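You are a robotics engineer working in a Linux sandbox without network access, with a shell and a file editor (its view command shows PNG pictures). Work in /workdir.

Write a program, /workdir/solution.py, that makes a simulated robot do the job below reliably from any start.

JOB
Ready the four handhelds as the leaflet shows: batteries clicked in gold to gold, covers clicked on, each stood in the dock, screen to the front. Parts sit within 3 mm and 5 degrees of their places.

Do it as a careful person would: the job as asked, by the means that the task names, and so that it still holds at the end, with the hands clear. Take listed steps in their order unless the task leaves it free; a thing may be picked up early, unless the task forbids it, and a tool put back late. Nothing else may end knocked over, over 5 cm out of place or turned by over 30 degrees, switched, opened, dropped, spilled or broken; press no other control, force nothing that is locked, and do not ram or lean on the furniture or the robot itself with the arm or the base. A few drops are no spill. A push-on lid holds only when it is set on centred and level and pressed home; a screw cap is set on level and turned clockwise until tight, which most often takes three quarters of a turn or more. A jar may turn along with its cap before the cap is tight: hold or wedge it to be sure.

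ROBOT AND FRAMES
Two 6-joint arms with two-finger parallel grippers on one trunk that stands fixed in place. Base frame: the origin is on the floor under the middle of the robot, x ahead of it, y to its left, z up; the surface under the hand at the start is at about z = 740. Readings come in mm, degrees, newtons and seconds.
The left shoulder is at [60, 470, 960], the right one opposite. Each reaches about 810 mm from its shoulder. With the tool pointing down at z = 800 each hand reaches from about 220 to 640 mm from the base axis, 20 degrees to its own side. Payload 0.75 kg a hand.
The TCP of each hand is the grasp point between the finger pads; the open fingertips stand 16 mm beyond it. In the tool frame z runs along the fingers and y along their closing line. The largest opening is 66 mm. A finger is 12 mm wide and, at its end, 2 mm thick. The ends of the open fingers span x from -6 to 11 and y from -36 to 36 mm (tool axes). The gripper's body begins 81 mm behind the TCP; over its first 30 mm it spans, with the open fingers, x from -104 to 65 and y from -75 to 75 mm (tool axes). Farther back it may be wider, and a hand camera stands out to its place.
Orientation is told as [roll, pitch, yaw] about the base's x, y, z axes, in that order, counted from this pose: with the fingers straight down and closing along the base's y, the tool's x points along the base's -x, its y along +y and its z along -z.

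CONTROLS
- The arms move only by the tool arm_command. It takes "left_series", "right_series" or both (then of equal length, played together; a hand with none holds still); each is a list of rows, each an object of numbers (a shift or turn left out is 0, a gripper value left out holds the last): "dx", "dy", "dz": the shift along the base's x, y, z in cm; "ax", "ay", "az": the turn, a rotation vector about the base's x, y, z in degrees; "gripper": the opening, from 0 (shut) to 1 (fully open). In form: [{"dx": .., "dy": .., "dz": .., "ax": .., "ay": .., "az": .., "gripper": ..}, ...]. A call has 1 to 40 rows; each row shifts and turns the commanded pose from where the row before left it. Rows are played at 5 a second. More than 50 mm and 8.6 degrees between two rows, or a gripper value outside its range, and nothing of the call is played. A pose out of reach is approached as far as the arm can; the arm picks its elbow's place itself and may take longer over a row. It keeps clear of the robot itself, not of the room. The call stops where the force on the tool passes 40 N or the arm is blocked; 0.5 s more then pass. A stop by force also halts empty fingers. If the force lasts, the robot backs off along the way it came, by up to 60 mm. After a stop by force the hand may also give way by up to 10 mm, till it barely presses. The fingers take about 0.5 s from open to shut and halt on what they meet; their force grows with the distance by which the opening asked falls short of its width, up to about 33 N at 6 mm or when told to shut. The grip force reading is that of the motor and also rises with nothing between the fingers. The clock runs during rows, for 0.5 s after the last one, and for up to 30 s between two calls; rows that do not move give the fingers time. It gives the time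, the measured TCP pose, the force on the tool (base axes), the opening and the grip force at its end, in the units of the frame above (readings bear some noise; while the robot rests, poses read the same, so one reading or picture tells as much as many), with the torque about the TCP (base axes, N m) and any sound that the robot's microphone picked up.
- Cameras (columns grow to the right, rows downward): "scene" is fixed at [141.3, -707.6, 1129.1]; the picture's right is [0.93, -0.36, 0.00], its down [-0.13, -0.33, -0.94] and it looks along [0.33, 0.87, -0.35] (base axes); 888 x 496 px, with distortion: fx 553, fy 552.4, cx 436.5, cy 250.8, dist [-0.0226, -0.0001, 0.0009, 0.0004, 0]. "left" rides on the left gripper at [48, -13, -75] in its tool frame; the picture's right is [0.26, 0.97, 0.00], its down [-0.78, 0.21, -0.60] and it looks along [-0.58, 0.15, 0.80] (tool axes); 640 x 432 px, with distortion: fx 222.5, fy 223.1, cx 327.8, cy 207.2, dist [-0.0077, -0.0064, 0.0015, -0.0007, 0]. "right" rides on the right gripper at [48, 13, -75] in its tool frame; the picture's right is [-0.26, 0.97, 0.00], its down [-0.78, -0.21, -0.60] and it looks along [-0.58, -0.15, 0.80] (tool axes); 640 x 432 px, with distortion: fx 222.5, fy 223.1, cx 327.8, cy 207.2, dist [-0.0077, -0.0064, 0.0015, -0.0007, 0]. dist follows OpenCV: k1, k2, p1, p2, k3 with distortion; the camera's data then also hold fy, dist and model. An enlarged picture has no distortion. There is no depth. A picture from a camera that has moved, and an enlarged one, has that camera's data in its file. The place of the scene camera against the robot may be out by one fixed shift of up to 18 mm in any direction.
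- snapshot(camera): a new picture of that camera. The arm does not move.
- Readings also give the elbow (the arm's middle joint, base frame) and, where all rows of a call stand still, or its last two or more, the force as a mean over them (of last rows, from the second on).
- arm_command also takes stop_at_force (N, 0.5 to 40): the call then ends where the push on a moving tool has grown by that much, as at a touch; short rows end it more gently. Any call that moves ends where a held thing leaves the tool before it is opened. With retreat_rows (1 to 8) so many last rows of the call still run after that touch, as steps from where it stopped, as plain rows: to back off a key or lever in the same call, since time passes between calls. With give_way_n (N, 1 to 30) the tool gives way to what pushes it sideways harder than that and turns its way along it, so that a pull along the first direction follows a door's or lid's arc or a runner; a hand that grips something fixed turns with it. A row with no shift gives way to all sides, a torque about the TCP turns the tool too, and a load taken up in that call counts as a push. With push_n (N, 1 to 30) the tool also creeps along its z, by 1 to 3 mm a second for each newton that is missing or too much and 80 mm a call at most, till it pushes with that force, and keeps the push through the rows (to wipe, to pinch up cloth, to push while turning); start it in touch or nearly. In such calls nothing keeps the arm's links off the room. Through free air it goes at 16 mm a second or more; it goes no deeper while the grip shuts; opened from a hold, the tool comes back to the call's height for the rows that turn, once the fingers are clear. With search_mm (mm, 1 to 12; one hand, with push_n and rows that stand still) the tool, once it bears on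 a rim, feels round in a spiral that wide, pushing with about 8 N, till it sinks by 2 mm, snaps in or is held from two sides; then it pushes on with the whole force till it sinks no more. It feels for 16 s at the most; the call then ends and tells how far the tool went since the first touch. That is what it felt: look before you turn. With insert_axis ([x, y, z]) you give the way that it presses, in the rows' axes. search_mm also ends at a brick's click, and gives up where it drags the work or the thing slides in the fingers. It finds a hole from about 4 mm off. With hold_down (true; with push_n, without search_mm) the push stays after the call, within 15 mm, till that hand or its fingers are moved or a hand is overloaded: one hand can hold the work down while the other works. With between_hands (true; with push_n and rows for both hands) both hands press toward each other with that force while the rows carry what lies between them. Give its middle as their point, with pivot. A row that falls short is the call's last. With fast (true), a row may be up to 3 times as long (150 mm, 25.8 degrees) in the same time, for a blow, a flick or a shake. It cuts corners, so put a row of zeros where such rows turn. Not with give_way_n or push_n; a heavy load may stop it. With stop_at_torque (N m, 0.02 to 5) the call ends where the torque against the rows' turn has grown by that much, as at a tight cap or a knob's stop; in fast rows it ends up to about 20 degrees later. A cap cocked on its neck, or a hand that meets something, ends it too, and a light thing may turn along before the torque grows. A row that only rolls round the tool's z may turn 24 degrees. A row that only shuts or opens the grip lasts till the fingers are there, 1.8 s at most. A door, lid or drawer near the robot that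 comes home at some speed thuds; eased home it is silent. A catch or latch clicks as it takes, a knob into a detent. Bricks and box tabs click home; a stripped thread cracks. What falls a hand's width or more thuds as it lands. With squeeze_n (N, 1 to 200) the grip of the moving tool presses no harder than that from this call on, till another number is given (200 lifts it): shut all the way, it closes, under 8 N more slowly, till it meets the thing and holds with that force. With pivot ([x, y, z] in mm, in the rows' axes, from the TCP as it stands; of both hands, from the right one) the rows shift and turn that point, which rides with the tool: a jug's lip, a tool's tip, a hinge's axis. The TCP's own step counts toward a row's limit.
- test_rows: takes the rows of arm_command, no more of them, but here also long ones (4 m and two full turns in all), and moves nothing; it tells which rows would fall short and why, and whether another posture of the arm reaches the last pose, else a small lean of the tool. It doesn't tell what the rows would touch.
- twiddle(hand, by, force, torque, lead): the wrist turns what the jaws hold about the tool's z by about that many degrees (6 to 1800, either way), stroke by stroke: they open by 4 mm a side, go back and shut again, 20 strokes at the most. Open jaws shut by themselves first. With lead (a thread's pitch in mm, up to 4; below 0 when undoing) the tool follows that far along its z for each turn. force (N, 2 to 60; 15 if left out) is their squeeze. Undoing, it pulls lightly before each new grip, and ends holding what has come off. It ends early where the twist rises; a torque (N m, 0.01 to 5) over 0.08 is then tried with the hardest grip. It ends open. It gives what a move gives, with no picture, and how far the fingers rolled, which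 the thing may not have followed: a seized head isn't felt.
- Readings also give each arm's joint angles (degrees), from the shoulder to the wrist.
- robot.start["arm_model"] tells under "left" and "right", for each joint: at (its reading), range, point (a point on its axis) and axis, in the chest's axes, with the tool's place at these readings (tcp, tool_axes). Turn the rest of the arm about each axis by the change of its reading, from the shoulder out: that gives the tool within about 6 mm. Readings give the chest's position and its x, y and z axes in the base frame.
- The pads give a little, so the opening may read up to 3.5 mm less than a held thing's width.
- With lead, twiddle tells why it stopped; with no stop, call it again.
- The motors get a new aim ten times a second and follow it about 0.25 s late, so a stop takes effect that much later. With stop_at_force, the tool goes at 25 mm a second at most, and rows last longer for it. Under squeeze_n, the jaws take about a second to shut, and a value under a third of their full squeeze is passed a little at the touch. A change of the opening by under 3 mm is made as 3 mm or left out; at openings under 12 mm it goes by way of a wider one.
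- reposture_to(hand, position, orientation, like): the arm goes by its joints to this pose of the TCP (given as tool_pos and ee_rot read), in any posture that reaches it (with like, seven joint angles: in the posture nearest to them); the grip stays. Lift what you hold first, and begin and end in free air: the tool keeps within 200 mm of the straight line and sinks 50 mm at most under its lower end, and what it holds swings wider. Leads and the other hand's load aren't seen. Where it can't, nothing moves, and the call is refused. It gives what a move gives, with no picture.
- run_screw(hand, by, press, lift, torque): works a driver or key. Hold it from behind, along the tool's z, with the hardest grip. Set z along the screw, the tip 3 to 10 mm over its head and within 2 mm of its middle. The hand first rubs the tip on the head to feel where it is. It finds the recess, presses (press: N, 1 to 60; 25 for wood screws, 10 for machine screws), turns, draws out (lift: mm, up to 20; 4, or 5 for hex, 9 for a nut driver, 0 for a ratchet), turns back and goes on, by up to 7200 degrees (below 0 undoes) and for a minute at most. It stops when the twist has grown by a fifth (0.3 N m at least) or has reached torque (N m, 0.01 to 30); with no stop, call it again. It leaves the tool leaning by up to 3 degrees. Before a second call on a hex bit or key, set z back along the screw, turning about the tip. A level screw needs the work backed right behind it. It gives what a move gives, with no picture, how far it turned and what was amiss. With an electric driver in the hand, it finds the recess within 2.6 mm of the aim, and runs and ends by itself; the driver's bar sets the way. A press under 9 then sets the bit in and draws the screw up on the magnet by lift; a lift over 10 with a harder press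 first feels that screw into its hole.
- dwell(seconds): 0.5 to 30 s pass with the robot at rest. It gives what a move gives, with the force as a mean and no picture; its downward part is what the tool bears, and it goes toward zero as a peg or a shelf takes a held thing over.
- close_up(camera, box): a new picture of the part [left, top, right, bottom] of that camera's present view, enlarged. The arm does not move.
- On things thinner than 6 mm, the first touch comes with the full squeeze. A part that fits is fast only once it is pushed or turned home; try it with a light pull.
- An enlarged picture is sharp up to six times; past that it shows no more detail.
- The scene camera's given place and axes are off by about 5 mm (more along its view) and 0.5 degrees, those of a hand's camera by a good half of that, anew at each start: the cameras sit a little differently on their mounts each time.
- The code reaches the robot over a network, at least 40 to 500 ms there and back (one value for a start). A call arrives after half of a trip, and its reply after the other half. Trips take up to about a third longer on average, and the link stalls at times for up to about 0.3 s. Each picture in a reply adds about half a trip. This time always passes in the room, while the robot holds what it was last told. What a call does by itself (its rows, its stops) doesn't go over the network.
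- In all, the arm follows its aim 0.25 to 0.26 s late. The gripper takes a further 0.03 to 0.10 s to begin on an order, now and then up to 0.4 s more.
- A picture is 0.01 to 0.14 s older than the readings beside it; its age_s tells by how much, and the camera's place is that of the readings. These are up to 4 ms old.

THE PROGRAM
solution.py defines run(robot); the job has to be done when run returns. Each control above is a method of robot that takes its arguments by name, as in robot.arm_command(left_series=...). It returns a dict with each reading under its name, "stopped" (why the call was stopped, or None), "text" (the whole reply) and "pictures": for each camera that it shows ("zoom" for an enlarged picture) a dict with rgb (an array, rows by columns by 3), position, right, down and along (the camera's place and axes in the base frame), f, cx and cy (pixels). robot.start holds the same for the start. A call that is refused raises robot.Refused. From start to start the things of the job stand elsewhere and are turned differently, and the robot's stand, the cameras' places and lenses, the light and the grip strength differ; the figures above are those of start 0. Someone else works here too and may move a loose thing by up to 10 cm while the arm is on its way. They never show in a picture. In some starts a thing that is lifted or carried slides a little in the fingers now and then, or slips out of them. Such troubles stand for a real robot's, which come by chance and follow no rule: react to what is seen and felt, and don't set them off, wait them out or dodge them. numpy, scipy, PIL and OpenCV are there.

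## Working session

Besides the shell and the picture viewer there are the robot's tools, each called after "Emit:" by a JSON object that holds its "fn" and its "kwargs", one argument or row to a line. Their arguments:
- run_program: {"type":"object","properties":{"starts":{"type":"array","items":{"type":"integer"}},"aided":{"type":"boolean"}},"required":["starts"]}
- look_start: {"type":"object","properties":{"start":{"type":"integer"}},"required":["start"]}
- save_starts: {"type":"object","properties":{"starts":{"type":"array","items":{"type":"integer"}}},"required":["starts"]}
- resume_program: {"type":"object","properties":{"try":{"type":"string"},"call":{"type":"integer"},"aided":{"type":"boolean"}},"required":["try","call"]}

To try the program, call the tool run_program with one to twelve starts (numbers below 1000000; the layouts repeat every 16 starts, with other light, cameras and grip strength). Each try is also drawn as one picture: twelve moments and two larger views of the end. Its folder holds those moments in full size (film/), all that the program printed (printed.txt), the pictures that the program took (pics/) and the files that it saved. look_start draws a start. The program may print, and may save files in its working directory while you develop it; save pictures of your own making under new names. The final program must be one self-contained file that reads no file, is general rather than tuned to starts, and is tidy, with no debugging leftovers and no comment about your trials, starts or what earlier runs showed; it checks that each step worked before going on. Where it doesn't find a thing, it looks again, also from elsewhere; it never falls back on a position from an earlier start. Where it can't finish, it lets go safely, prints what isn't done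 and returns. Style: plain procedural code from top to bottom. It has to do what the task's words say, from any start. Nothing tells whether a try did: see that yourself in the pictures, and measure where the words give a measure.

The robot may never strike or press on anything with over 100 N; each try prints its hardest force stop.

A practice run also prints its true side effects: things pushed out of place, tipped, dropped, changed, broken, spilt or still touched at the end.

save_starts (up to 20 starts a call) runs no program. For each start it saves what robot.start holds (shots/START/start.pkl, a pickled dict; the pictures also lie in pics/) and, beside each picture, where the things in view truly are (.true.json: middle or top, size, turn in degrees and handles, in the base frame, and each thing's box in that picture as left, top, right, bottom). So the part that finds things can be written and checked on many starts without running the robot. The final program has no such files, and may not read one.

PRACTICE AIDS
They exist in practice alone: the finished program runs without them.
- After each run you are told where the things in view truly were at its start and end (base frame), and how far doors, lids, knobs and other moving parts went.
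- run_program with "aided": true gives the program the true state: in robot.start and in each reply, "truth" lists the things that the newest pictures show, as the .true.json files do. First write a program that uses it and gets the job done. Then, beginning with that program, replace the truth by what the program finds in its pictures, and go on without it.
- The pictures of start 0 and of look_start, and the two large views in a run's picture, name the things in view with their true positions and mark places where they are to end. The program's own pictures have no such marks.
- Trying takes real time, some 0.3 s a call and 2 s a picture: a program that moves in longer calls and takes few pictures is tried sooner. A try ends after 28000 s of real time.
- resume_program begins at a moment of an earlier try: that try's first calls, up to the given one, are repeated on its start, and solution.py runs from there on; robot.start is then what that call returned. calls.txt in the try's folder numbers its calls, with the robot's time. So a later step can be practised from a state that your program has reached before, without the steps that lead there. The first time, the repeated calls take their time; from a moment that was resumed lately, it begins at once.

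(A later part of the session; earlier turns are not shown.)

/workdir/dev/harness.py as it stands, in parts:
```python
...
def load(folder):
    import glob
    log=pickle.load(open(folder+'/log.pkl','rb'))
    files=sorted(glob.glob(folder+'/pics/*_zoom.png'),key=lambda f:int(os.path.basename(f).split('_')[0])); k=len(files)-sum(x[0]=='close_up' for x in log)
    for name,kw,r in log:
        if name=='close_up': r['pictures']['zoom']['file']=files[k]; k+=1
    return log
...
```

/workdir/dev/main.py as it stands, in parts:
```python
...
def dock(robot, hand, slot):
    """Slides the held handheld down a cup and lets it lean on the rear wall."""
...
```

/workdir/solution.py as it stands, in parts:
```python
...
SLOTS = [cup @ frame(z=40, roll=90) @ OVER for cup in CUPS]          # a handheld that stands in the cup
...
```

```bash
cd /workdir && cat src/5_plan.py; grep -n '#\|"""' src/2_vision.py
```

```text
# ---------------------------------------------------------------- planning grasps

HOVER = 45.0
TIP_DEPTH = {"battery": 1.5, "cover": -2.0, "handheld": -3.5}     # lowest fingertip, from the thing's middle


def opening_for(thing):
    return min(OPEN, SIZE[thing["kind"]][0] + 20)


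def fingertips(lean, flip):
    """The tool with its fingertips on the origin, closing along x; a positive lean lifts the camera over them."""
    tool = frame(yaw=-90 if flip else 90) @ frame(pitch=lean) @ DOWN @ frame(-3, 0, -11)
    return raised(tool, -apply(tool, finger_sections(0, 1)[0])[:, 2].min())


def grasp_on(kind, along, lean, flip):
    """The tool in the thing's frame, closing across its width."""
    return frame(0, along, TIP_DEPTH[kind]) @ fingertips(lean, flip)


def part_grasps(kind):
    """Grasps of a battery or cover, each with a cost for its lean and for being off the middle."""
    return [(grasp_on(kind, along, lean, flip), (lean / (13 if lean > 0 else 10)) ** 2 + abs(along) / 2)
            for along in (0, -12, 12) for lean in (0, -10, 10, -20, 20, -28, 30, -36) for flip in (False, True)]


# Grasps of a part that lies upside down, near the end at which the camera is.
TURNING = [(OVER @ end @ frame(0, 13, -2) @ fingertips(lean, True), (lean / 13) ** 2)
           for end in (frame(), HALF_TURN) for lean in (0, -10, 10, -20, 20, -28, 30)]


def strain(hand, tool, thing, *near, back=UP):
    """A cost for joints near their limits and for tight gaps, with the hand open around the thing or else shut."""
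    room = min(spare(hand, tool), spare(hand, shifted(tool, back * HOVER)) + 3)
    if room < 6:
        return np.inf
    points = apply(tool, hand_points(opening_for(thing) if thing else 0))
    fingers, body = points[:-len(BODY)], points[-len(BODY):]
    finger_gap, body_gap = clearance(fingers, obstacles(thing, *near)), clearance(body, obstacles(thing))
    if finger_gap < 2 or body_gap < 5:
        return np.inf
    return (max(0, 24 - room) ** 2 / 40 + max(0, 6 - finger_gap) + max(0, 20 - body_gap) / 3
            + max(0, 5 - clearance(body, leaflet_zone())) / 4)


def strains(thing, at, grasps, *near):
    """The strain of every grasp for either hand, with the thing at this pose."""
    return np.array([[strain(hand, at @ grasp, thing, *near) + cost / 2 for grasp, cost in grasps] for hand in SIDE])


def is_loaded(thing, unless=None):
    return any(other["on"] is thing and other is not unless for other in THINGS)


def misses(thing):
    return sum(distance(at, thing["pose"]) < 15 for at in MISSES)


def take_strains(thing, at, grasps):
    """The strains of picking the thing up. It is not taken if it lies on edge or under another, or was missed twice."""
    barred = abs(at[2, 0]) > 0.45 or is_loaded(thing) or misses(thing) > 1
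    return strains(thing, at, grasps, thing["on"] if abs(at[2, 2]) > 0.98 else None) + (np.inf if barred else 0)


def cheapest(costs, grasps):
    row, column = np.unravel_index(costs.argmin(), costs.shape)
    return costs[row, column], list(SIDE)[row], grasps[column][0]


def seats(kind):
    return [SEAT[kind], SEAT[kind] @ HALF_TURN] if kind == "cover" else [SEAT[kind]]


def rests(kind, handheld):
    """Where a part can lie crosswise on a handheld, to be taken up afresh."""
    top = [raised(SEAT[part], SIZE[part][2] / 2) for part in handheld["parts"]] or [frame(0, -48, 10)]
    return [raised(top[-1], SIZE[kind][2] / 2) @ frame(yaw=turn) for turn in (-90, 90)]


def needing(kind):
    """The handhelds that lie ready for a part of this kind."""
    before = PARTS[:PARTS.index(kind)]
    return [handheld for handheld in things("handheld") if handheld["parts"] == before and is_flat(handheld)]


def plan_part(kind):
    """The next move of a part, as hand, grasp, part, handheld and the place on it: its seat or a rest on the way."""
    grasps, parts, needy = part_grasps(kind), things(kind), needing(kind)
    if not parts or not needy:
        return None
    takes = [take_strains(part, part["pose"], grasps) for part in parts]
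    resting = [part for part in parts if part["on"]]
    puts = [[(strains(parts[0], handheld["pose"] @ seat, grasps, handheld, *resting), handheld, seat)
             for seat in seats(kind)] for handheld in needy]
    stops = [(strains(parts[0], handheld["pose"] @ rest, grasps, handheld), handheld, rest)
             for handheld in things("handheld") if is_flat(handheld) and not is_loaded(handheld)
             for rest in rests(kind, handheld)]
    moves = {}
    for (i, part), j in product(enumerate(parts), range(len(needy))):
        options = [(np.inf, None)]
        for put, handheld, seat in [] if is_loaded(needy[j], unless=part) else puts[j]:
            cost, hand, grasp = cheapest(takes[i] + put, grasps)
            options.append((cost, (hand, grasp, part, handheld, seat)))
            for stop, other, rest in stops:
                cost, hand, grasp = cheapest(takes[i] + stop, grasps)
                cost += (0.5 * (stop + put).min() + 6 + 6 * (kind not in other["parts"]) + 50 * (other is handheld)
                         + 200 * bool(part["on"]))
                options.append((cost, (hand, grasp, part, other, rest)))
        moves[i, j] = min(options, key=lambda option: option[0])
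    count = min(len(parts), len(needy))
    pairs = min((list(zip(some, others)) for some in permutations(range(len(parts)), count)
                 for others in combinations(range(len(needy)), count)),
                key=lambda pairs: sum(min(moves[pair][0], 1000) for pair in pairs))
    return best_of((moves[i, j][0] - 100 * bool(parts[i]["on"]), moves[i, j][1]) for i, j in pairs)


def room_around(thing, at):
    return gap_between(box_points(at, SIZE[thing["kind"]], 15), obstacles(thing))


def touches(thing):
    """Ways to set the shut fingertips on the face that is up, each with a cost."""
    at, size = thing["pose"], SIZE[thing["kind"]]
    top = np.abs(at[2, :3]).argmax()
    places = [(apply(at, size * np.insert(shares, top, np.sign(at[2, top]) / 2)), 14 * np.hypot(*shares))
              for shares in np.array([(0, 0), (0, 0.28), (0, -0.28), (0.25, 0), (-0.25, 0)])]
    return [(inv(at) @ frame(*place, yaw=turn) @ fingertips(lean, False), cost + (lean / 20) ** 2)
            for place, cost in places for turn in range(0, 360, 30) for lean in (0, -20, 20, 36)]


def drags(thing):
    """Ways to slide the thing with shut fingertips: the cost, where it ends, and how it is done.

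    The way may be as tight as its start. A thing on edge is best drawn over so that its top face comes up.
    """
    at = thing["pose"]
    least = np.clip(room_around(thing, at), -4, 4) - 4
    for hand in SIDE:
        cost, touch = min(((strain(hand, raised(at @ tool, 6), None) + cost, tool) for tool, cost in touches(thing)),
                          key=lambda option: option[0])
        for length, turn in product((50, 80, 120, 160), range(0, 360, 30)):
            way = (flat(thing, at) @ frame(yaw=turn))[:3, 0]
            end, toward_top = flat(thing, shifted(at, way * length)), way @ at[:3, 2]
            stages = [shifted(at, way * part) for part in range(20, length, 20)] + [end]
            room = min(room_around(thing, stage) for stage in stages)
            total = (cost + strain(hand, shifted(at @ touch, way * length), None, thing) + length / 20
                     + max(0, 12 - room) + 3 * toward_top - 10 * abs(toward_top))
            if np.isfinite(total) and inset(end) > 10 and room > least:
                yield total, end, (hand, thing, touch, way * length)


def best_of(options):
    cost, choice = min(options, key=lambda option: option[0], default=(np.inf, None))
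    return choice if np.isfinite(cost) else None


def plan_drag(kind):
    """How a thing that cannot be taken, or lies on another, can be slid to where it can; or else as far as may be."""
    grasps = LIFTING if kind == "handheld" else part_grasps(kind) + TURNING
    stuck = [thing for thing in things(kind)
             if thing["slot"] is None and (thing["on"] or np.isinf(take_strains(thing, thing["pose"], grasps).min()))]
    return best_of((cost + min(strains(thing, end, grasps).min(), 200 - distance(end, thing["pose"]) / 2), way)
                   for thing in stuck for cost, end, way in drags(thing))


def free_spots(thing, near):
    """Poses on the table that leave room around the thing, with its present face up; the nearest come first."""
    now = flat(thing, near)
    places = [frame(x, y, now[2, 3]) for x in range(270, 671, 25) for y in range(-650, 651, 25)]
    places = [place for place in places if inset(place) > SIZE[thing["kind"]][1] / 3] + [pose(np.eye(3), now[:3, 3])]
    for place, turn in sorted(product(places, range(-180, 180, 30)),
                              key=lambda spot: distance(spot[0], now) + abs(spot[1]) / 2):
        at = place @ frame(yaw=turn) @ pose(now[:3, :3], [0, 0, 0])
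        if room_around(thing, at) > 22:
            yield at


def handheld_grasps(alongs, leans, flips, skews):
    """Grasps of a handheld from its back and from its screen, each with a cost."""
    return [(face @ frame(z=-abs(skew) / 4, pitch=skew) @ grasp_on("handheld", along, lean, flip),
             (lean / 14) ** 2 + abs(along - alongs[0]) / 5)
            for face, along, lean, flip, skew in product((frame(), OVER), alongs, leans, flips, skews)]


def face_of(grasp):
    """1 for a grasp from the back, -1 for one from the screen."""
    return -np.sign(grasp[2, 2])


def is_skew(grasp):
    """A skew grasp takes two opposite edges. It reaches a far slot, but holds the handheld only while upright."""
    return abs(grasp[2, 1]) > 0.1


LIFTING = handheld_grasps((0, -15), (0, -12, 12, -24, 24, 34), (False, True), (0,))
DOCKING = handheld_grasps((48,), (0, -10, -20, -30), (True,), (0, 13, -13))     # near the upper end, camera above it
NOT_SKEW = np.array([np.inf if is_skew(grasp) else 0 for grasp, _ in DOCKING])
INSERTION = 62.0

# Where the left hand may give a thing to the right one: x, y, z, turn, tilt and roll.
MEETINGS = list(product((330, 390, 440), (0, -50, 50), (915, 960), (0, -15, 15), (0, 15, 30), (0, -45, 45)))
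SKEW_MEETINGS = list(product((330, 290), (0, 50, 100), (960, 1000), (-55, -70), (15, 0), (0,)))


def slot_strains(handheld, slot):
    """The strain of every docking grasp for either hand, with the handheld in the slot."""
    at = slot_pose(slot)
    return np.array([[strain(hand, at @ grasp, handheld, back=at[:3, 1] * INSERTION / HOVER) + cost / 2
                      if spare(hand, at @ grasp @ frame(z=-HOVER)) > 3 else np.inf
                      for grasp, cost in DOCKING] for hand in SIDE])


def stays_upright(hand, grasp, start, end):
    way = np.linspace(solve(hand, start @ grasp), solve(hand, end @ grasp), 6)
    return all((tool_at(hand, q) @ inv(grasp))[2, 1] > np.cos(36 * DEG) for q in way)


def plan_meeting(giver, given, taken, thing, slot=None):
    """Where a thing can pass from one grasp to another, upright between the hands, maybe on its way to a slot."""
    s, taker, options = SIDE[giver], OTHER[giver], []
    for x, y, z, turn, tilt, roll in SKEW_MEETINGS if is_skew(taken) else MEETINGS:
        at = frame(x, s * y, z, yaw=s * turn) @ frame(roll=90 + s * tilt) @ frame(pitch=180 * (s * face_of(given) > 0))
        at = at @ frame(yaw=roll + 180 * (taken[1, 0] < 0))
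        tools = [(hand, at @ grasp @ frame(z=-gap))
                 for hand, grasp in ((giver, given), (taker, taken)) for gap in (0, 70)]
        room = min(spare(hand, tool) for hand, tool in tools)
        detour = z - 915 + abs(roll) + abs(y) / 2 + abs(turn) + 2 * max(0, 70 - inset(at))
        options.append((max(0, 26 - room) + detour / 25, room, at, tools))
    for _, room, at, tools in sorted(options, key=lambda option: option[0]):
        if (room > 10 and all(clearance(apply(tool, hand_points(OPEN)), obstacles(thing)) > 22 for _, tool in tools)
                and (not is_skew(taken) or stays_upright(taker, taken, at, raised(slot_pose(slot), INSERTION)))):
            return at
    return None


def plan_turn(kind):
    """How a part that lies upside down can pass to the other hand: hand, grasp, the other hand's grasp and part."""
    options = [(cost, hand, grasp, part) for part in things(kind)
               for hand, costs in zip(SIDE, take_strains(part, part["pose"], TURNING))
               for cost, (grasp, _) in zip(costs, TURNING) if np.isfinite(cost)]
    for _, hand, grasp, part in sorted(options, key=lambda option: option[0]):
        taken = frame(yaw=180 * (grasp[1, 0] < 0)) @ frame(0, -11, -2) @ fingertips(-10, True)
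        if plan_meeting(hand, grasp, taken, part) is not None:
            return hand, grasp, taken, part
    return None


def plan_handheld_turn(kind):
    """How a handheld that needs a part, but lies with its screen up, can pass to the other hand."""
    lifts = [(*cheapest(take_strains(handheld, handheld["pose"], LIFTING), LIFTING), handheld)
             for handheld in needing(kind) if handheld["pose"][2, 2] < 0]
    return best_of((cost, (hand, grasp, DOCKING[0][0], handheld)) for cost, hand, grasp, handheld in lifts)


def ways_to_dock(handheld, at, puts):
    """From this pose to each slot: the cost, the hand and grasp that pick up and, if another, the grasp that docks."""
    direct, lifts, ways = take_strains(handheld, at, DOCKING), take_strains(handheld, at, LIFTING), []
    underside = np.array([0 if face_of(grasp) * at[2, 2] < 0 else np.inf for grasp, _ in DOCKING])
    for slot, put in puts.items():
        ways.append((*cheapest(direct + put + NOT_SKEW, DOCKING), None, handheld, slot))
        for hand, lift, take in zip(SIDE, lifts, put[::-1] + underside):
            cost = lift.min() + take.min() + 5
            move = hand, LIFTING[lift.argmin()][0], DOCKING[take.argmin()][0], handheld, slot
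            if np.isfinite(cost) and not (is_skew(move[2]) and plan_meeting(*move) is None):
                ways.append((cost, *move))
    return ways


def plan_for_slots(slots):
    """The best move toward one of these slots: straight there, or to a spot in the middle if that is hard."""
    choices = [(handheld, {slot: costs[i] for slot, costs in slots.items()}) for i, handheld in enumerate(undocked())]
    ways = [way for handheld, puts in choices for way in ways_to_dock(handheld, handheld["pose"], puts)]
    if min(way[0] for way in ways) > 30:
        middle = min((frame(x) for x in range(330, 500, 20)), key=lambda at: max(0, 70 - inset(at)))[:3, 3]
        for handheld, puts in choices:
            lifts = take_strains(handheld, handheld["pose"], LIFTING)
            for spot in islice(free_spots(handheld, pose(handheld["pose"][:3, :3], middle)), 0, 600, 7):
                cost, hand, grasp = cheapest(lifts + strains(handheld, spot, LIFTING), LIFTING)
                if cost < 30:
                    cost += min(way[0] for way in ways_to_dock(handheld, spot, puts)) + 15
                    ways.append((cost, hand, grasp, None, handheld, spot))
    return best_of((way[0], way[1:]) for way in ways)


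def plan_handheld():
    """The next move of a handheld: hand, grasp, the other hand's grasp, handheld, and a slot or a spot on the way.

    Far slots, which only a skew grasp reaches, come first, while there are still handhelds to choose from.
    """
    if not undocked() or not things("dock"):
        return None
    taken = [handheld["slot"] for handheld in docked()]
    slots = {slot: np.array([slot_strains(handheld, slot) for handheld in undocked()])
             for slot in range(len(SLOTS)) if slot not in taken}
    far = {slot: costs for slot, costs in slots.items() if np.isinf(costs + NOT_SKEW).all()}
    return far and plan_for_slots(far) or plan_for_slots({slot: costs + NOT_SKEW for slot, costs in slots.items()})


1:# ---------------------------------------------------------------- seeing
4:RAIL = 0.78     # the gripper's rail hides what lies farther below the optical axis than this slope
9:    """A picture as yellowness, blueness and brightness, with the pixels that the fingers leave free."""
21:    """Places the view's camera by the present calibration and masks the gripper."""
46:    """At what multiple of its length each ray from the eye enters the box; infinite if it passes by."""
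61:    """The model's edge points that no solid hides, in the camera's frame, with their outward directions."""
76:    """The contrast across the model's edges after each of these steps, which are in its own axes."""
92:    """Tries poses within the spread, in narrowing rounds, for the best contrast across the edges."""
100:    """Searches the picture across each visible edge point; gives the finds and how many were sought."""
124:    """Pixel distances of the finds from the model's edges, and how a nudge of the model changes them."""
138:    """Least-squares fit of the edges, held to the guess by the spread."""
158:    """How far a guess may be off, in mm and degrees along the thing's own axes."""
163:    """Fits the thing to the views near the guess, but not onto another of its kind; the scope widens the search."""
186:    """Sorts the view's pixels by colour, and starts a sketch of what is known with the bare table."""
199:    """Adds the thing's colours and depth to the view's sketch."""
210:    """Adds the dark areas that run out of the picture: they lie beyond the table, or show better in another view."""
218:    """For a thing at each of the poses: how much more the sketches would get right, and how much they would change."""
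233:    """Where the view, but not its sketch, shows a level patch of these colours and the kind's size at this height."""
258:    """Places the camera against the fingers, whose outline shows in the brightest of many views."""
275:    """Adjusts both arms' calibration and the things' places so that all sightings agree."""
```

```bash
cd /workdir && ls dev | tr '\n' ' '; ls *.md dev/*.md dev/*.txt 2>/dev/null; cat > dev/meas.py <<'EOF'
import numpy as np
R={432:((588,170,107),[(534,290),(560,207),(587,123),(613,40)],[(574,119),(600,36),(548,203),(521,287)],[(517,285),(544,201),(596,34),(570,117)]),
433:((492,-13,-98),[(489,-146),(501,-60),(513,29),(524,116)],[(526,27),(502,-148),(537,114),(514,-61)],[(506,-149),(518,-62),(530,27)]),
434:((557,74,-105),[(537,-58),(606,197),(560,27),(583,112)],[(549,-62),(573,24),(619,193),(596,109)],[(623,192),(600,108),(577,23),(553,-63)]),
435:((534,-3,-93),[(541,-137),(547,-49),(552,40),(557,128)],[(555,-138),(565,39),(570,127)],[(564,-50),(559,-138),(569,39),(575,126)]),
436:((507,63,-77),[(531,23),(492,194),(551,-63),(512,109)],[(564,-60),(505,197),(544,26),(524,112)],[(509,198),(548,27)]),
437:((560,0,-86),[(586,-131),(579,-43),(572,44),(565,132)],[(599,-130),(592,-42),(578,134),(585,45)],[(583,134),(596,-42),(603,-130),(589,46)]),
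438:((544,43,-103),[(529,-89),(549,-2),(590,169),(569,83)],[(602,166),(562,-5),(542,-92),(582,80)],[(566,-6),(606,165),(586,79),(546,-93)]),
439:((536,6,-103),[(521,-126),(541,-40),(580,132),(560,46)],[(553,-43),(593,129),(573,43),(533,-129)],[(597,128),(537,-130),(557,-44),(577,42)]),
440:((475,-6,-95),[(478,-139),(486,-52),(501,124),(494,37)],[(491,-140),(507,35),(515,123),(499,-53)],[(511,35),(503,-54),(495,-141),(519,123)]),
441:((513,-15,-83),[(534,-56),(545,-144),(522,31),(511,119)],[(558,-142),(524,120),(535,32),(547,-54)],[(551,-53),(562,-142),(528,121)]),
442:((517,-97,-84),[(545,-227),(518,36),(536,-139),(527,-52)],[(541,-51),(549,-138),(558,-226),(532,38)],[(536,38),(545,-51),(562,-225),(553,-137)]),
443:((539,2,-103),[(525,-131),(544,-44),(563,42),(582,127)],[(557,-47),(538,-134),(595,124)],[(561,-48),(599,124),(580,38),(542,-135)]),
444:((643,102,-102),[(649,56),(631,-31),(667,142),(685,228)],[(680,140),(662,53),(698,225),(644,-33)],[(648,-34),(666,53),(684,139),(702,225)]),
445:((593,-52,-94),[(599,-185),(605,-98),(618,78),(612,-9)],[(618,-99),(631,77),(612,-186),(625,-10)],[(629,-10),(635,77),(622,-99)]),
446:((485,69,-91),[(499,25),(498,-64),(500,112),(502,201)],[(512,24),(515,200),(514,112)],[(517,24),(518,112),(519,200),(515,-64)]),
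447:((490,-78,-86),[(508,-121),(515,-209),(495,55),(502,-33)],[(521,-120),(508,56),(528,-208),(515,-32)],[(532,-207),(512,57),(519,-32)])}
H=[];B=[];C=[]
for s,((x,y,t),hs,bs,cs) in R.items():
    a=np.radians(t); hs=np.array(hs,float)-[x,y]
    M=np.array([[np.cos(a),np.sin(a)],[-np.sin(a),np.cos(a)]]); q=hs@M.T
    a+=np.clip(np.polyfit(q[:,0],q[:,1],1)[0],-.0087,.0087); M=np.array([[np.cos(a),np.sin(a)],[-np.sin(a),np.cos(a)]]); q=hs@M.T
    H+=[(u-88*(np.floor(u/88)+.5),v) for u,v in q]
    for L,ps in((B,bs),(C,cs)):
        for p in (np.array(ps,float)-[x,y])@M.T: L.append(p-q[np.abs(q[:,0]-p[0]).argmin()])
for n,L in(('handheld in dock',H),('battery on handheld',B),('cover on handheld',C)):
    L=np.array(L); print(n,len(L),'mean',L.mean(0).round(2),'sd',L.std(0).round(2),'min',L.min(0).round(1),'max',L.max(0).round(1))
EOF
python3 dev/meas.py; python3 - <<'EOF'
import sys; sys.path.insert(0,'/workdir')
import solution as S, numpy as np
print('centred', S.SLOTS[0][:3,3].round(2), 'leaning', (S.SLOTS[0]@S.LEAN)[:3,3].round(2))
EOF
python3 -c "
import json,glob
f=sorted(glob.glob('/workdir/shots/0/**/*.true.json',recursive=True)); print(f)
d=json.load(open(f[-1])); print(json.dumps(d)[:1500])"
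```

```text
__pycache__ a1.py a2.py a3.py a4.py a5.py agr.py b1.py b10.py b11.py b2.py b3.py b4.py b5.py b6.py b7.py b8.py b9.py before.png before.py body.py body2.py build.py c1.py c2.py c3.py c4.py d1.py d2.py drop.sh e1.py e2.py e3.py e4.py ends.py ends_054.png ends_065.png ends_066.png entry.py exp.py f1.py f2.py f3.py fb.py fb2.py fc.py fitstat.py g1.py g10.py g2.py g3.py g4.py g5.py g6.py g7.py g8.py g9.py h1.py h2.py h3.py h4.py h5.py harness.py j1.py j2.py j3.py j4.py j5.py j6.py j7.py k0.py k1.py kin.py last_055_start409.png last_065_start433.png last_065_start435.png last_065_start436.png last_066_start441.png last_066_start445.png last_066_start447.png lastviews.py layouts.pkl main.py main_032.py main_038.py main_053.py main_054.py main_065.py mont.py multi.sh o1.txt p1.py p2.py p2a.txt p2b.txt p3.py p4.py p5.py r104.pkl r104.py r104b.py r104c.py res.sh rp.py s1.py s2.py s3.py s4.py s5.py seg.sh shape.py sheet.py span.png span.py src_028 src_032 src_037 src_038 src_041 src_042 src_048 src_052 src_054 src_065 stats.py steps.pkl sub.py t1.py tidy.py tr.sh truecal.pkl v.png v0.png v1.py v2.py v206.png v207.png v3.py va.png vis0.py wrap_dock.py wrap_drop.py wrap_full.py wrap_multi.py wrap_parts.py wrap_pop.py wrap_probe.py wrap_res.py dev/o1.txt
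dev/p2a.txt
dev/p2b.txt
handheld in dock 64 mean [ 0.12 15.09] sd [0.61 0.37] min [-1.4 14.4] max [ 1.4 15.8]
battery on handheld 61 mean [ 0.06 13.18] sd [0.39 0.37] min [-1.  12.4] max [ 1.  14.1]
cover on handheld 58 mean [-0.05 17.33] sd [0.47 0.41] min [-0.9 16.5] max [ 0.9 18.1]
centred [-132.     12.32   89.43] leaning [-132.     14.91   88.77]
['/workdir/shots/0/pics/000_left.true.json', '/workdir/shots/0/pics/000_right.true.json', '/workdir/shots/0/pics/000_scene.true.json']
{"time_s": 0.0, "things": [{"name": "charging dock", "centre": [588.0, 170.0, 771.0], "size": [364.0, 106.0, 63.0], "yaw": 107.0, "tilt": 0, "foot_top_z": [740.0, 803.0], "box": [412, 207, 587, 297]}, {"name": "handheld", "centre": [389.0, 276.0, 750.0], "size": [56.0, 148.0, 20.0], "yaw": -90.0, "tilt": 0, "foot_top_z": [740.0, 760.0], "box": [333, 236, 414, 258]}, {"name": "handheld", "centre": [365.0, 189.0, 750.0], "size": [56.0, 148.0, 20.0], "yaw": -98.0, "tilt": 0, "foot_top_z": [740.0, 760.0], "box": [330, 253, 417, 280]}, {"name": "handheld", "centre": [373.0, 78.0, 750.0], "size": [56.0, 148.0, 20.0], "yaw": -81.0, "tilt": 0, "foot_top_z": [740.0, 760.0], "box": [346, 272, 443, 311]}, {"name": "handheld", "centre": [351.0, -26.0, 750.0], "size": [56.0, 148.0, 20.0], "yaw": -80.0, "tilt": 0, "foot_top_z": [740.0, 760.0], "box": [346, 298, 455, 348]}, {"name": "battery", "centre": [681.0, 438.0, 747.0], "size": [36.0, 58.0, 14.0], "yaw": -147.0, "tilt": 0, "foot_top_z": [740.0, 754.0], "box": [462, 206, 491, 219]}, {"name": "battery cover", "centre": [340.0, -123.0, 746.0], "size": [45.0, 67.0, 13.0], "yaw": 48.0, "tilt": 0, "foot_top_z": [740.0, 753.0], "box": [384, 342, 446, 377]}, {"name": "battery", "centre": [568.0, 600.0, 747.0], "size": [36.0, 58.0, 14.0], "yaw": 7.0, "tilt":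 0, "foot_top_z": [740.0, 754.0], "box": [399, 193, 421, 206]}, {"name": "battery cover", "centre": [356.0, -265.0, 746.0], "size": [45.0, 67.0, 13.0], "yaw": -53.0, "tilt": 0, "foot_top_z"
```

```bash
cd /workdir && python3 -c "
import json,glob
ks=set();kk=set();names=set()
for f in glob.glob('/workdir/shots/*/pics/*.true.json')+glob.glob('/workdir/start0/pics/*.true.json'):
    d=json.load(open(f)); ks|=set(d)
    for t in d['things']: kk|=set(t); names.add(t['name'])
print(ks,kk,names)"; ls start0 start0/pics; cat dev/wrap_dock.py; cat dev/wrap_probe.py | head -80; ls runs | tr '\n' ' ' | cut -c1-3000
```

```text
{'time_s', 'things'} {'yaw', 'foot_top_z', 'name', 'tilt', 'size', 'centre', 'box'} {'leaflet', 'battery', 'charging dock', 'battery cover', 'handheld'}
start0:
pics

start0/pics:
000_left.json
000_left.png
000_right.json
000_right.png
000_scene.json
000_scene.png
import sys; sys.path.insert(0,'/workdir/dev')
from harness import *
import harness as H
def run(robot):
    robot=Logged(robot); trace(robot)
    try:
        restore(robot,'runs/021_start4',419)
        M.things('dock')[0]['pose']=M.frame(506,65.5,749,yaw=-77)
        while any(h.get('slot') is None for h in M.things('handheld')): M.move_handheld(robot)
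    except Exception: say(traceback.format_exc()); print('failed',robot.n)
    finally: finish(robot)
import sys; sys.path.insert(0,'/workdir/dev')
import harness
def tell(tag,r):
    print(tag,[l for l in r['text'].split('\n') if 'heard' in l],r.get('stopped'),r.get('left_force'),r.get('left_grip_width'),r.get('right_force'),r.get('right_grip_width'))
def run(robot):
    tell('start',robot.start)
002_start0 003_start1 004_start1 005_start1 005_start4 005_start7 005_start8 006_start2 006_start27 006_start9 007_start2 008_start2 009_start2 010_start2 011_start2 011_start9 012_start2 012_start9 013_start2 014_start2 015_start2 016_start2 016_start9 017_start0 017_start10 017_start12 017_start13 017_start3 017_start8 018_start1 018_start9 019_start1 019_start9 020_start1 020_start9 021_start1 021_start4 021_start5 021_start9 022_start0 023_start4 024_start5 025_start4 025_start5 026_start8 027_start2 027_start4 027_start5 027_start7 028_start1 028_start11 028_start14 028_start15 028_start3 028_start6 029_start1 030_start1 031_start1 032_start0 032_start10 032_start12 032_start13 032_start8 032_start9 033_start12 034_start12 035_start12 036_start12 037_start16 037_start18 037_start20 037_start21 037_start28 037_start29 038_start102 038_start103 038_start104 038_start107 038_start110 038_start111 038_start97 038_start99 040_start104 041_start193 041_start195 041_start198 041_start200 041_start203 041_start208 042_start208 043_start198 044_start200 045_start193 046_start200 047_start203 048_start304 048_start305 048_start306 048_start307 048_start312 048_start314 048_start316 048_start317 049_start316 050_start308 050_start309 050_start310 050_start311 050_start313 050_start315 050_start318 050_start319 050_start320 050_start328 050_start332 050_start333 051_start340 051_start341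 051_start342 051_start343 052_start336 052_start344 052_start345 052_start347 052_start348 052_start349 052_start350 052_start351 053_start352 053_start354 053_start360 053_start362 053_start364 053_start365 053_start368 053_start380 054_start400 054_start401 054_start402 054_start403 054_start404 054_start405 054_start406 054_start407 055_start408 055_start409 055_start410 055_start411 055_start412 055_start413 055_start414 055_start415 056_start409 057_start409 058_start409 059_start409 060_start409 061_start409 062_start409 063_start419 063_start425 064_start419 064_start425 065_start432 065_start433 065_start434 065_start435 065_start436 065_start437 065_start438 065_start439 066_start440 066_start441 066_start442 066_start443 066_start444 066_start445 066_start446 066_start447 
```

View /workdir/runs/066_start444/film.png

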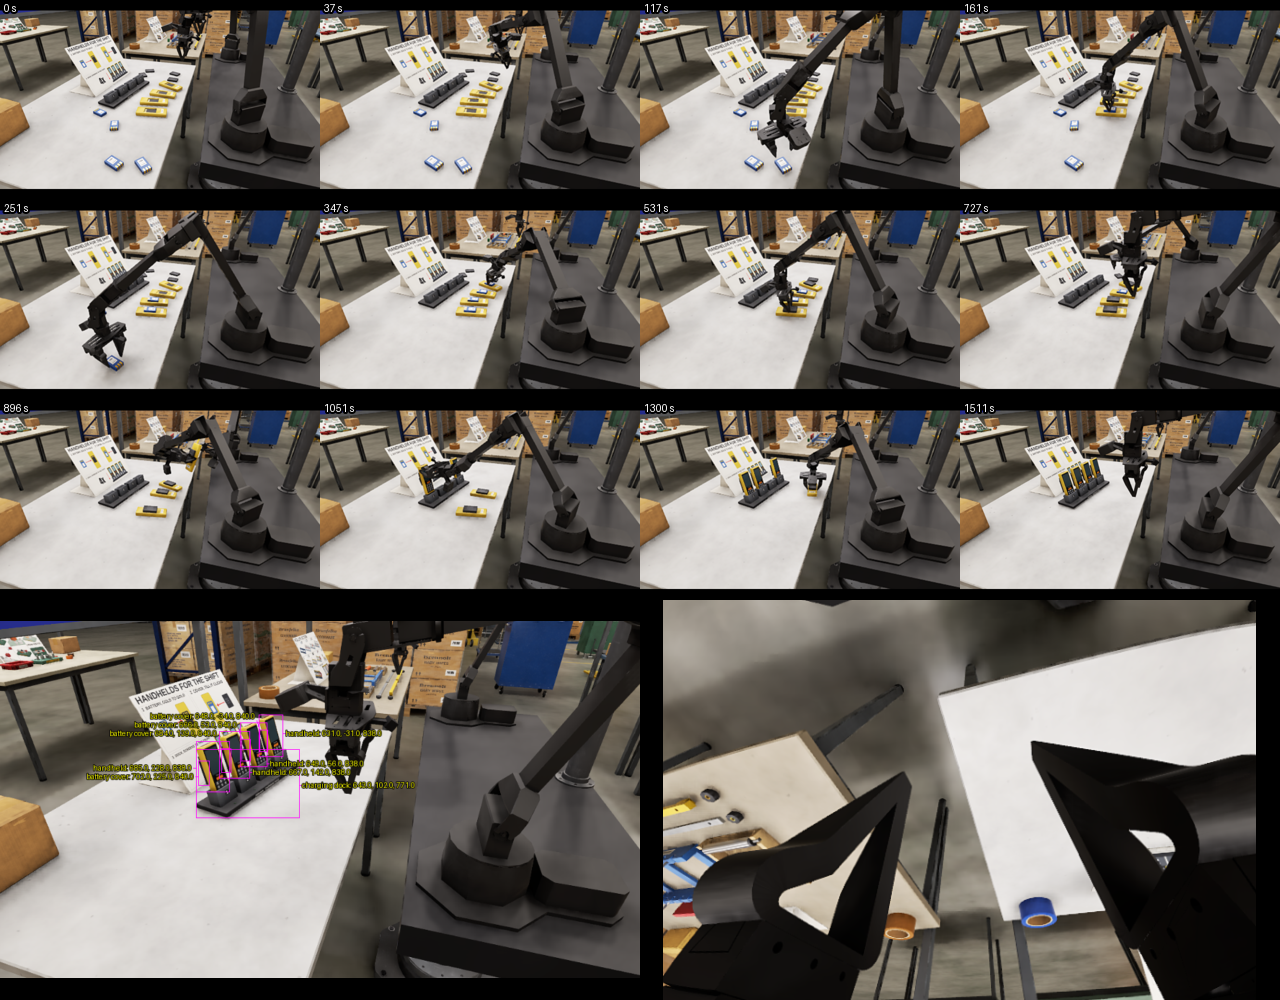

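```bash
cd /workdir && ls runs/064_start419 | head -30; cat dev/harness.py; cat dev/wrap_full.py; cat dev/res.sh; cat dev/wrap_res.py; cat dev/entry.py | head -40
```

```text
calls.txt
film
film.png
fits.pkl
ground.pkl
log.pkl
pics
printed.txt
solution.py
state0.pkl
state101.pkl
state1075.pkl
state1076.pkl
state1121.pkl
state150.pkl
state194.pkl
state244.pkl
state289.pkl
state340.pkl
state391.pkl
state428.pkl
state477.pkl
state48.pkl
state526.pkl
state570.pkl
state625.pkl
state648.pkl
state663.pkl
state709.pkl
state746.pkl
"""development harness: logs calls, checkpoints state"""
import sys,pickle,copy,time,os,traceback
sys.path.insert(0,'/workdir/dev')
import numpy as np, cv2
import main as M
np.set_printoptions(precision=1,suppress=True,linewidth=220)
class Logged:
    def __init__(s,robot,n=0):
        s.robot=robot; s.start=robot.start; s.Refused=robot.Refused; s.log=[('start',{},strip(robot.start))]; s.n=n; s.truth=robot.start.get('truth'); s.last=robot.start; s.truths=[]
    def __getattr__(s,name):
        def call(**kw):
            r=getattr(s.robot,name)(**kw); s.n+=1; s.log.append((name,kw,dict(strip(r),aims={h:a.get('aim') for h,a in M.ARMS.items()})))
            if r.get('truth'): s.truth=r['truth']; s.truths.append((s.n,s.truth))
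            if 'left_tool_pos' in r: s.last=r
            extra=[l for l in r['text'].split('\n') if not l.startswith(('stops so far','stopped in','time','left_','right_','chest','left joints','right joints'))]
            if name!='close_up' and (extra or r.get('stopped')): print('   >>',s.n,r.get('stopped'),extra)
            return r
        return call
    def save(s): pickle.dump(s.log,open('log.pkl','wb'))
def strip(r):
    r=dict(r); r['pictures']={k:{a:b for a,b in p.items() if a!='rgb'} for k,p in (r.get('pictures') or {}).items()}; return r
def load(folder):
    import glob
    log=pickle.load(open(folder+'/log.pkl','rb'))
    files=sorted(glob.glob(folder+'/pics/*_zoom.png'),key=lambda f:int(os.path.basename(f).split('_')[0])); k=len(files)-sum(x[0]=='close_up' for x in log)
    for name,kw,r in log:
        if name=='close_up': r['pictures']['zoom']['file']=files[k]; k+=1
    return log
def with_rgb(p): return dict(p,rgb=cv2.imread(p['file'])[...,::-1])
def draw(view,thing,at,img,col=(0,255,0),boxes=None,scale=1):
    model,own=M.model_of(thing,M.apply(M.inv(at),view["camera"][:3,3])[2]<0)
    i,p,o=M.facing_edges(view,model,at,(boxes or [])+[(at@a,s) for a,s in own]); px=M.project(view,p)
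    for (u,v),f in zip(px,M.lookup(view['free'],px)):
        if f: cv2.circle(img,(int(((u+.5)*scale-.5)*8),int(((v+.5)*scale-.5)*8)),8,col,-1,cv2.LINE_AA,3)
def rpy(T):
    from scipy.spatial.transform import Rotation
    return Rotation.from_matrix(T[:3,:3]).as_euler('xyz',degrees=True)
def show(T): return '%s %s'%(T[:3,3],rpy(T))

# ---- tracing
OUT=None; ROBOT=None; FITS=[]
def say(*a):
    import builtins; builtins.print(*a,file=OUT,flush=True)
    if str(a[0]).startswith('Looking'): MISHAPS.append('%d:%s'%(ROBOT.n,a[0][30:]))
MISHAPS=[]
def true_of(thing):
    NAME={'handheld':'handheld','battery':'battery','cover':'battery cover','dock':'charging dock'}
    c=[x for n,tr in ROBOT.truths[::-1][:14] for x in tr if x['name']==NAME[thing['kind']] and np.linalg.norm(np.array(x['centre'])-thing['pose'][:3,3])<40][:1]
    if not c: return ''
    c=min(c,key=lambda x:np.linalg.norm(np.array(x['centre'])-thing['pose'][:3,3])); return 'true %s yaw %s tilt %s'%(c['centre'],c['yaw'],c['tilt'])
def trace(robot):
    global OUT,ROBOT
    OUT=open('trace.txt','w'); ROBOT=robot; M.print=say; globals()['print']=say
    see0=M.see; look0=M.look
    def look(robot,hand,box):
        v=look0(robot,hand,box); v['n']=sum(x[0]=='close_up' for x in robot.log)-1; v['call']=robot.n; return v
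    M.look=look
    def see(view,thing,spread,*a,**k):
        g=thing['pose']; last=[]; loc0=M.locate
        snap=copy.deepcopy((M.ARMS,M.THINGS,thing))
        def loc(*a,**k): f=loc0(*a,**k); last.append(f); return f
        M.locate=loc
        try: ok=see0(view,thing,spread,*a,**k)
        finally: M.locate=loc0
        last=[max(last[i:i+3],key=lambda f:(f['merit'],f['count'])) for i in range(0,len(last),3)]
        d=M.inv(g)@last[-1]['pose']
        say('  see #%d'%view['call'],thing['kind'],thing['parts'],' '.join('%d/%.2f'%(f['count'],f['share']) for f in last),'moved',show(d),'at',show(thing['pose']),true_of(thing))
        FITS.append(dict(view={k:v for k,v in view.items() if k not in('image','free','sightings')},snap=snap,spread=spread,pose=last[-1]['pose'],ok=ok)); return ok
    M.see=see
    app0=M.approach
    def app(robot,hand,goal,back,gaps,*a,**k):
        r=app0(robot,hand,goal,back,gaps,*a,**k); say('  approach @%d'%robot.n,gaps,r,M.difference(M.tool_now(hand),M.shifted(goal,back*gaps))/np.repeat([1,M.DEG],3),'F',M.ARMS[hand]['force']); LAST[0]=goal; return r
    M.approach=app
    LAST=[np.eye(4)]; press0=M.press
    def press(robot,hand,back,force):
        press0(robot,hand,back,force); say('  press @%d'%robot.n,force,M.tool_now(hand)[:3,3]-LAST[0][:3,3],'F',M.ARMS[hand]['force'],M.ARMS[hand]['clicked'])
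    M.press=press
    find0=M.find_things
    def find(*a):
        t0=time.process_time(); find0(*a); say('found in %.0fs'%(time.process_time()-t0),M.lacking())
        for t in M.THINGS: say('   ',t['kind'],t['parts'],t['slot'],bool(t['on']),show(t['pose']),true_of(t))
    M.find_things=find
    st0=M.stands_at
    def st(h,place,*a):
        r=st0(h,place,*a); say('  stands',r,show(M.inv(M.things('dock')[0]['pose']@place)@h['pose'])); return r
    M.stands_at=st
    for name in ('move_part','move_handheld','pick','fit_part','drag','turn_over','hand_over','dock','withdraw','survey','set_down'):
        if hasattr(M,name): wrap(name)
def wrap(name):
    f=getattr(M,name)
    def g(robot,*a,**k):
        say('%s @%d t=%.0f'%(name,robot.n,robot.last['time']),*[x if isinstance(x,str) else x['kind']+str(x['pose'][:3,3]) if isinstance(x,dict) else show(x) if np.shape(x)==(4,4) else '' for x in a])
        if name in('move_part','move_handheld','withdraw','drag','turn_over','survey'): pickle.dump((M.ARMS,M.THINGS),open('state%d.pkl'%robot.n,'wb')); pickle.dump(M.GROUND,open('ground.pkl','wb'))
        return f(robot,*a,**k)
    setattr(M,name,g)
def restore(robot,folder,n):
    A,T=pickle.load(open('/workdir/%s/state%d.pkl'%(folder,n),'rb')); M.ARMS.update(A); M.THINGS[:]=T; robot.n=n; ground(folder); M.CLICKED[:]=[p for t in T for p in t['parts']]
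    if 'left_tool_pos' not in robot.last: robot.last=dict(robot.last,time=0)
def ground(folder):
    f='/workdir/%s/ground.pkl'%folder
    if os.path.exists(f): M.GROUND[:]=pickle.load(open(f,'rb'))
    else: M.GROUND[:]=[p[:2] for t in pickle.load(open('/workdir/%s/state34.pkl'%folder,'rb'))[1] for p in M.box_points(*M.boxes_of(t)[0],1000)]
def finish(robot):
    robot.save(); pickle.dump(FITS,open('fits.pkl','wb'))
def restore_fit(robot,folder,call):
    F=[f for f in pickle.load(open('/workdir/runs/%s/fits.pkl'%folder,'rb')) if f['view']['call']==call][-1]
    A,T,thing=F['snap']; M.ARMS.update(A); M.THINGS[:]=T; thing['pose']=F['pose']; robot.n=call
    if 'left_tool_pos' not in robot.last: robot.last=dict(robot.last,time=0)
import sys; sys.path.insert(0,'/workdir/dev')
from harness import *
import harness as H
def run(robot):
    robot=Logged(robot); trace(robot)
    try: M.run(robot); print('docked',len(M.docked()),'calls',robot.n,'mishaps',H.MISHAPS)
    except Exception: say(traceback.format_exc()); print('failed',robot.n)
    finally: finish(robot)
#!/bin/bash
sed "s/FFF/$1/; s/NNN/$2/; s/SSS/${3:-True}/" /workdir/dev/wrap_res.py > /workdir/solution.py
import sys; sys.path.insert(0,'/workdir/dev')
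from harness import *
import harness as H
FOLDER,N,SKIP='runs/FFF',NNN,SSS
def run(robot):
    robot=Logged(robot); trace(robot); restore(robot,FOLDER,N)
    M.start_arms=lambda s:None
    def once(name):
        f=getattr(M,name)
        def g(*a): setattr(M,name,f)
        setattr(M,name,g)
    if SKIP: once('withdraw'); once('survey')
    try: M.run(robot); print('docked',len(M.docked()),'calls',robot.n,'mishaps',H.MISHAPS)
    except Exception: say(traceback.format_exc()); print('failed',robot.n)
    finally: finish(robot)
import sys,re,glob,pickle
from harness import *
for f in sorted(glob.glob('/workdir/runs/'+sys.argv[1])):
    log=pickle.load(open(f+'/log.pkl','rb')); step=None; out=[]
    for l in open(f+'/trace.txt'):
        m=re.match(r'(\w+) @(\d+) t=\d+ (\w+)?',l)
        if m: step=m.group(1); hand=m.group(3)
        m=re.match(r'\s+see #(\d+) (\w+)',l)
        if m: s=int(m.group(1)); kind=m.group(2)
        m=re.match(r'\s+approach @(\d+) 0 \w+ \[([^\]]*)\]',l)
        if m and step in("pick","hand_over") and len(log)>int(m.group(1)) and "left_tool_pos" in log[int(m.group(1))][2] and log[1][0] and "resume" not in f:
            n=int(m.group(1)); err=np.array(m.group(2).split(),float)[:3]
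            h=hand if step=='pick' else M.OTHER[hand]
            T=M.read_tool(log[n][2],h); goal=T[:3,3]-err; back=M.UP if step=='pick' else -T[:3,2]
            P=[M.read_tool(log[k][2],h) for k in range(s-1,n+1) if h+'_tool_pos' in log[k][2]]
            H=[(p[:3,3]-goal)@back for p in P]; Y=[(p[:3,3]-goal)@T[:3,1] for p in P]
            y=np.interp(14,H[::-1],Y[::-1])
            out.append('%s%s:%.1f'%('HO' if step!='pick' else '',kind[0],y))
    print(f[-8:],' '.join(out))
```

```bash
cd /workdir && cat > dev/rest.py <<'EOF'
"""true tilt and place of docked handhelds over time in aided tries"""
import sys,glob,pickle,os,numpy as np
for f in sorted(glob.glob('/workdir/runs/'+sys.argv[1])):
    if not os.path.exists(f+'/log.pkl'): continue
    log=pickle.load(open(f+'/log.pkl','rb')); dock=None; hist={}; t=0
    for n,(name,kw,r) in enumerate(log):
        t=r.get('time',t)
        for x in r.get('truth') or []:
            if x['name']=='charging dock': dock=x
        for x in r.get('truth') or []:
            if x['name']=='handheld' and dock and 835<x['centre'][2]<841 and x['tilt']>60:
                a=np.radians(dock['yaw']); d=np.array(x['centre'])-dock['centre']; u,v=d[0]*np.cos(a)+d[1]*np.sin(a),-d[0]*np.sin(a)+d[1]*np.cos(a)
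                if abs(v-13)<12:
                    h=hist.setdefault(int(u//88),[]); e=(x['tilt'],round(u-88*(u//88+.5),1),round(v,1),x['centre'][2])
                    if not h or h[-1][1]!=e: h.append((round(t),e))
    if hist: print(f[-14:])
    for k,h in hist.items(): print('  ',k,' '.join('%ds:%s/%s/%s/%s'%(t,*e) for t,e in h[-5:]))
EOF
python3 dev/rest.py '06[0-4]*'; python3 dev/rest.py '05[0-2]*' | head -60
```

```text
s/062_start409
   0 1227s:105/0.2/15.7/838.0
   -2 1227s:105/-0.3/14.2/838.0
   -1 1534s:100/-1.2/9.6/840.0 1535s:99/-1.2/9.6/839.0 1538s:100/-1.2/9.6/839.0 1543s:105/-1.6/14.7/838.0
   1 1708s:99/0.3/11.0/839.0 1713s:105/-0.1/16.0/838.0
s/063_start419
   -2 966s:105/-0.0/16.1/838.0
   -1 1623s:100/-0.6/10.7/840.0 1624s:100/-0.6/10.7/839.0 1626s:100/0.4/10.7/839.0 1632s:105/0.1/15.7/838.0
   1 1747s:100/1.7/10.0/839.0 1752s:105/0.5/14.0/838.0
   0 1921s:100/1.5/10.4/839.0 1925s:100/0.5/10.3/839.0 1931s:105/0.3/15.3/838.0
s/063_start425
   0 1067s:100/0.6/10.6/839.0 1068s:99/-0.5/9.8/839.0 1070s:100/-0.5/9.8/839.0 1071s:100/-0.4/10.8/839.0 1077s:105/0.2/15.7/838.0
s/064_start419
   -2 1137s:99/0.2/11.1/840.0 1139s:105/-0.0/16.1/838.0
   1 1252s:100/1.7/10.0/840.0 1253s:100/1.7/9.0/839.0 1255s:100/0.7/9.0/839.0 1258s:100/0.7/10.0/839.0 1260s:105/1.5/14.0/838.0
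   -1 1365s:100/-0.6/10.7/839.0 1368s:99/0.4/10.7/839.0 1369s:100/0.4/10.7/839.0 1372s:105/0.1/15.7/838.0
   0 1481s:100/1.5/10.4/840.0 1482s:100/1.5/10.4/839.0 1492s:105/1.3/15.4/838.0
s/064_start425
   0 1545s:99/0.6/10.6/839.0 1546s:99/0.5/9.6/839.0 1554s:105/0.2/15.7/838.0
   -2 1684s:99/-0.9/9.3/840.0 1685s:99/-1.0/8.3/839.0 1690s:99/-0.9/9.3/839.0 1692s:105/-1.2/14.3/838.0
   1 1826s:99/0.3/11.0/840.0 1828s:99/0.3/11.0/839.0 1829s:105/-0.1/16.0/838.0
   -1 1954s:100/-1.2/9.6/839.0 1956s:100/-1.0/10.6/839.0 1964s:105/-0.6/14.5/838.0
```

```bash
cd /workdir && python3 dev/rest.py '0[1-4]*' | cut -c1-190; grep -n "^dock\|stands\|press\|^hand_over" runs/064_start419/trace.txt | tail -22; head -3 runs/064_start419/calls.txt; ls runs/064_start419/state*.pkl | tr '\n' ' ' | sed 's/runs.064_start419.//g'
```

```text
240:  stands False [ 145.6 -139.  -179.7] [ 105.     2.9 -179.2]
256:  press @743 6 [ 0.9  0.5 -0.2] F [ 0.  -1.7  8.5] False
264:hand_over @768 t=1058 right [  0.  45. -11.] [-0.  0. 90.] 
270:dock @796 t=1100 left 
277:  press @818 6 [0.1 0.6 0.8] F [-1.3  3.1  6.5] False
280:  stands True [-0.   2.1 -0.1] [ 0.4 -0.5  0.1]
283:  stands True [-0.1  0.4  2.2] [0.4 0.8 0.2]
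291:hand_over @847 t=1173 left [  0.   47.  -12.3] [ -0. -10.  90.] 
297:dock @877 t=1220 right 
304:  press @901 6 [ 0.5  0.2 -0.5] F [-0.9 -0.3  6.9] False
307:  stands True [-0.1  0.2  0.5] [-0.   0.1 -0.1]
310:  stands True [ 0.1 -0.1  2.2] [-0.1  0.3 -0.1]
318:hand_over @930 t=1290 right [  0.   47.  -12.3] [ -0. -10.  90.] 
324:dock @960 t=1333 left 
331:  press @984 6 [-0.1 -0.5  0.2] F [-3.5  4.5  7.9] False
334:  stands True [0.2 0.9 0.1] [ 0. -0.  0.]
337:  stands True [0.3 0.8 1.8] [-0.1  0.7  0.1]
345:hand_over @1013 t=1404 left [  0.   47.  -12.3] [ -0. -10.  90.] 
351:dock @1043 t=1451 right 
358:  press @1068 6 [ 0.5 -0.2 -0. ] F [0.9 1.6 7.7] False
361:  stands True [-0.2  0.2  0.6] [ 0.2  0.  -0.3]
364:  stands True [-0.3  0.8  1.8] [-0.3 -0.2 -0.1]
1 2.5 s arm_command
2 3.6 s reposture_to
3 4.8 s arm_command
state0.pkl state101.pkl state1075.pkl state1076.pkl state1121.pkl state150.pkl state194.pkl state244.pkl state289.pkl state340.pkl state391.pkl state428.pkl state477.pkl state48.pkl state526.pkl state570.pkl state625.pkl state648.pkl state663.pkl state709.pkl state746.pkl state825.pkl state908.pkl state991.pkl Traceback (most recent call last):
  File "/workdir/dev/rest.py", line 6, in <module>
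    for n,(name,kw,r) in enumerate(log):
          ^^^^^^^^^^^
ValueError: too many values to unpack (expected 3)
```

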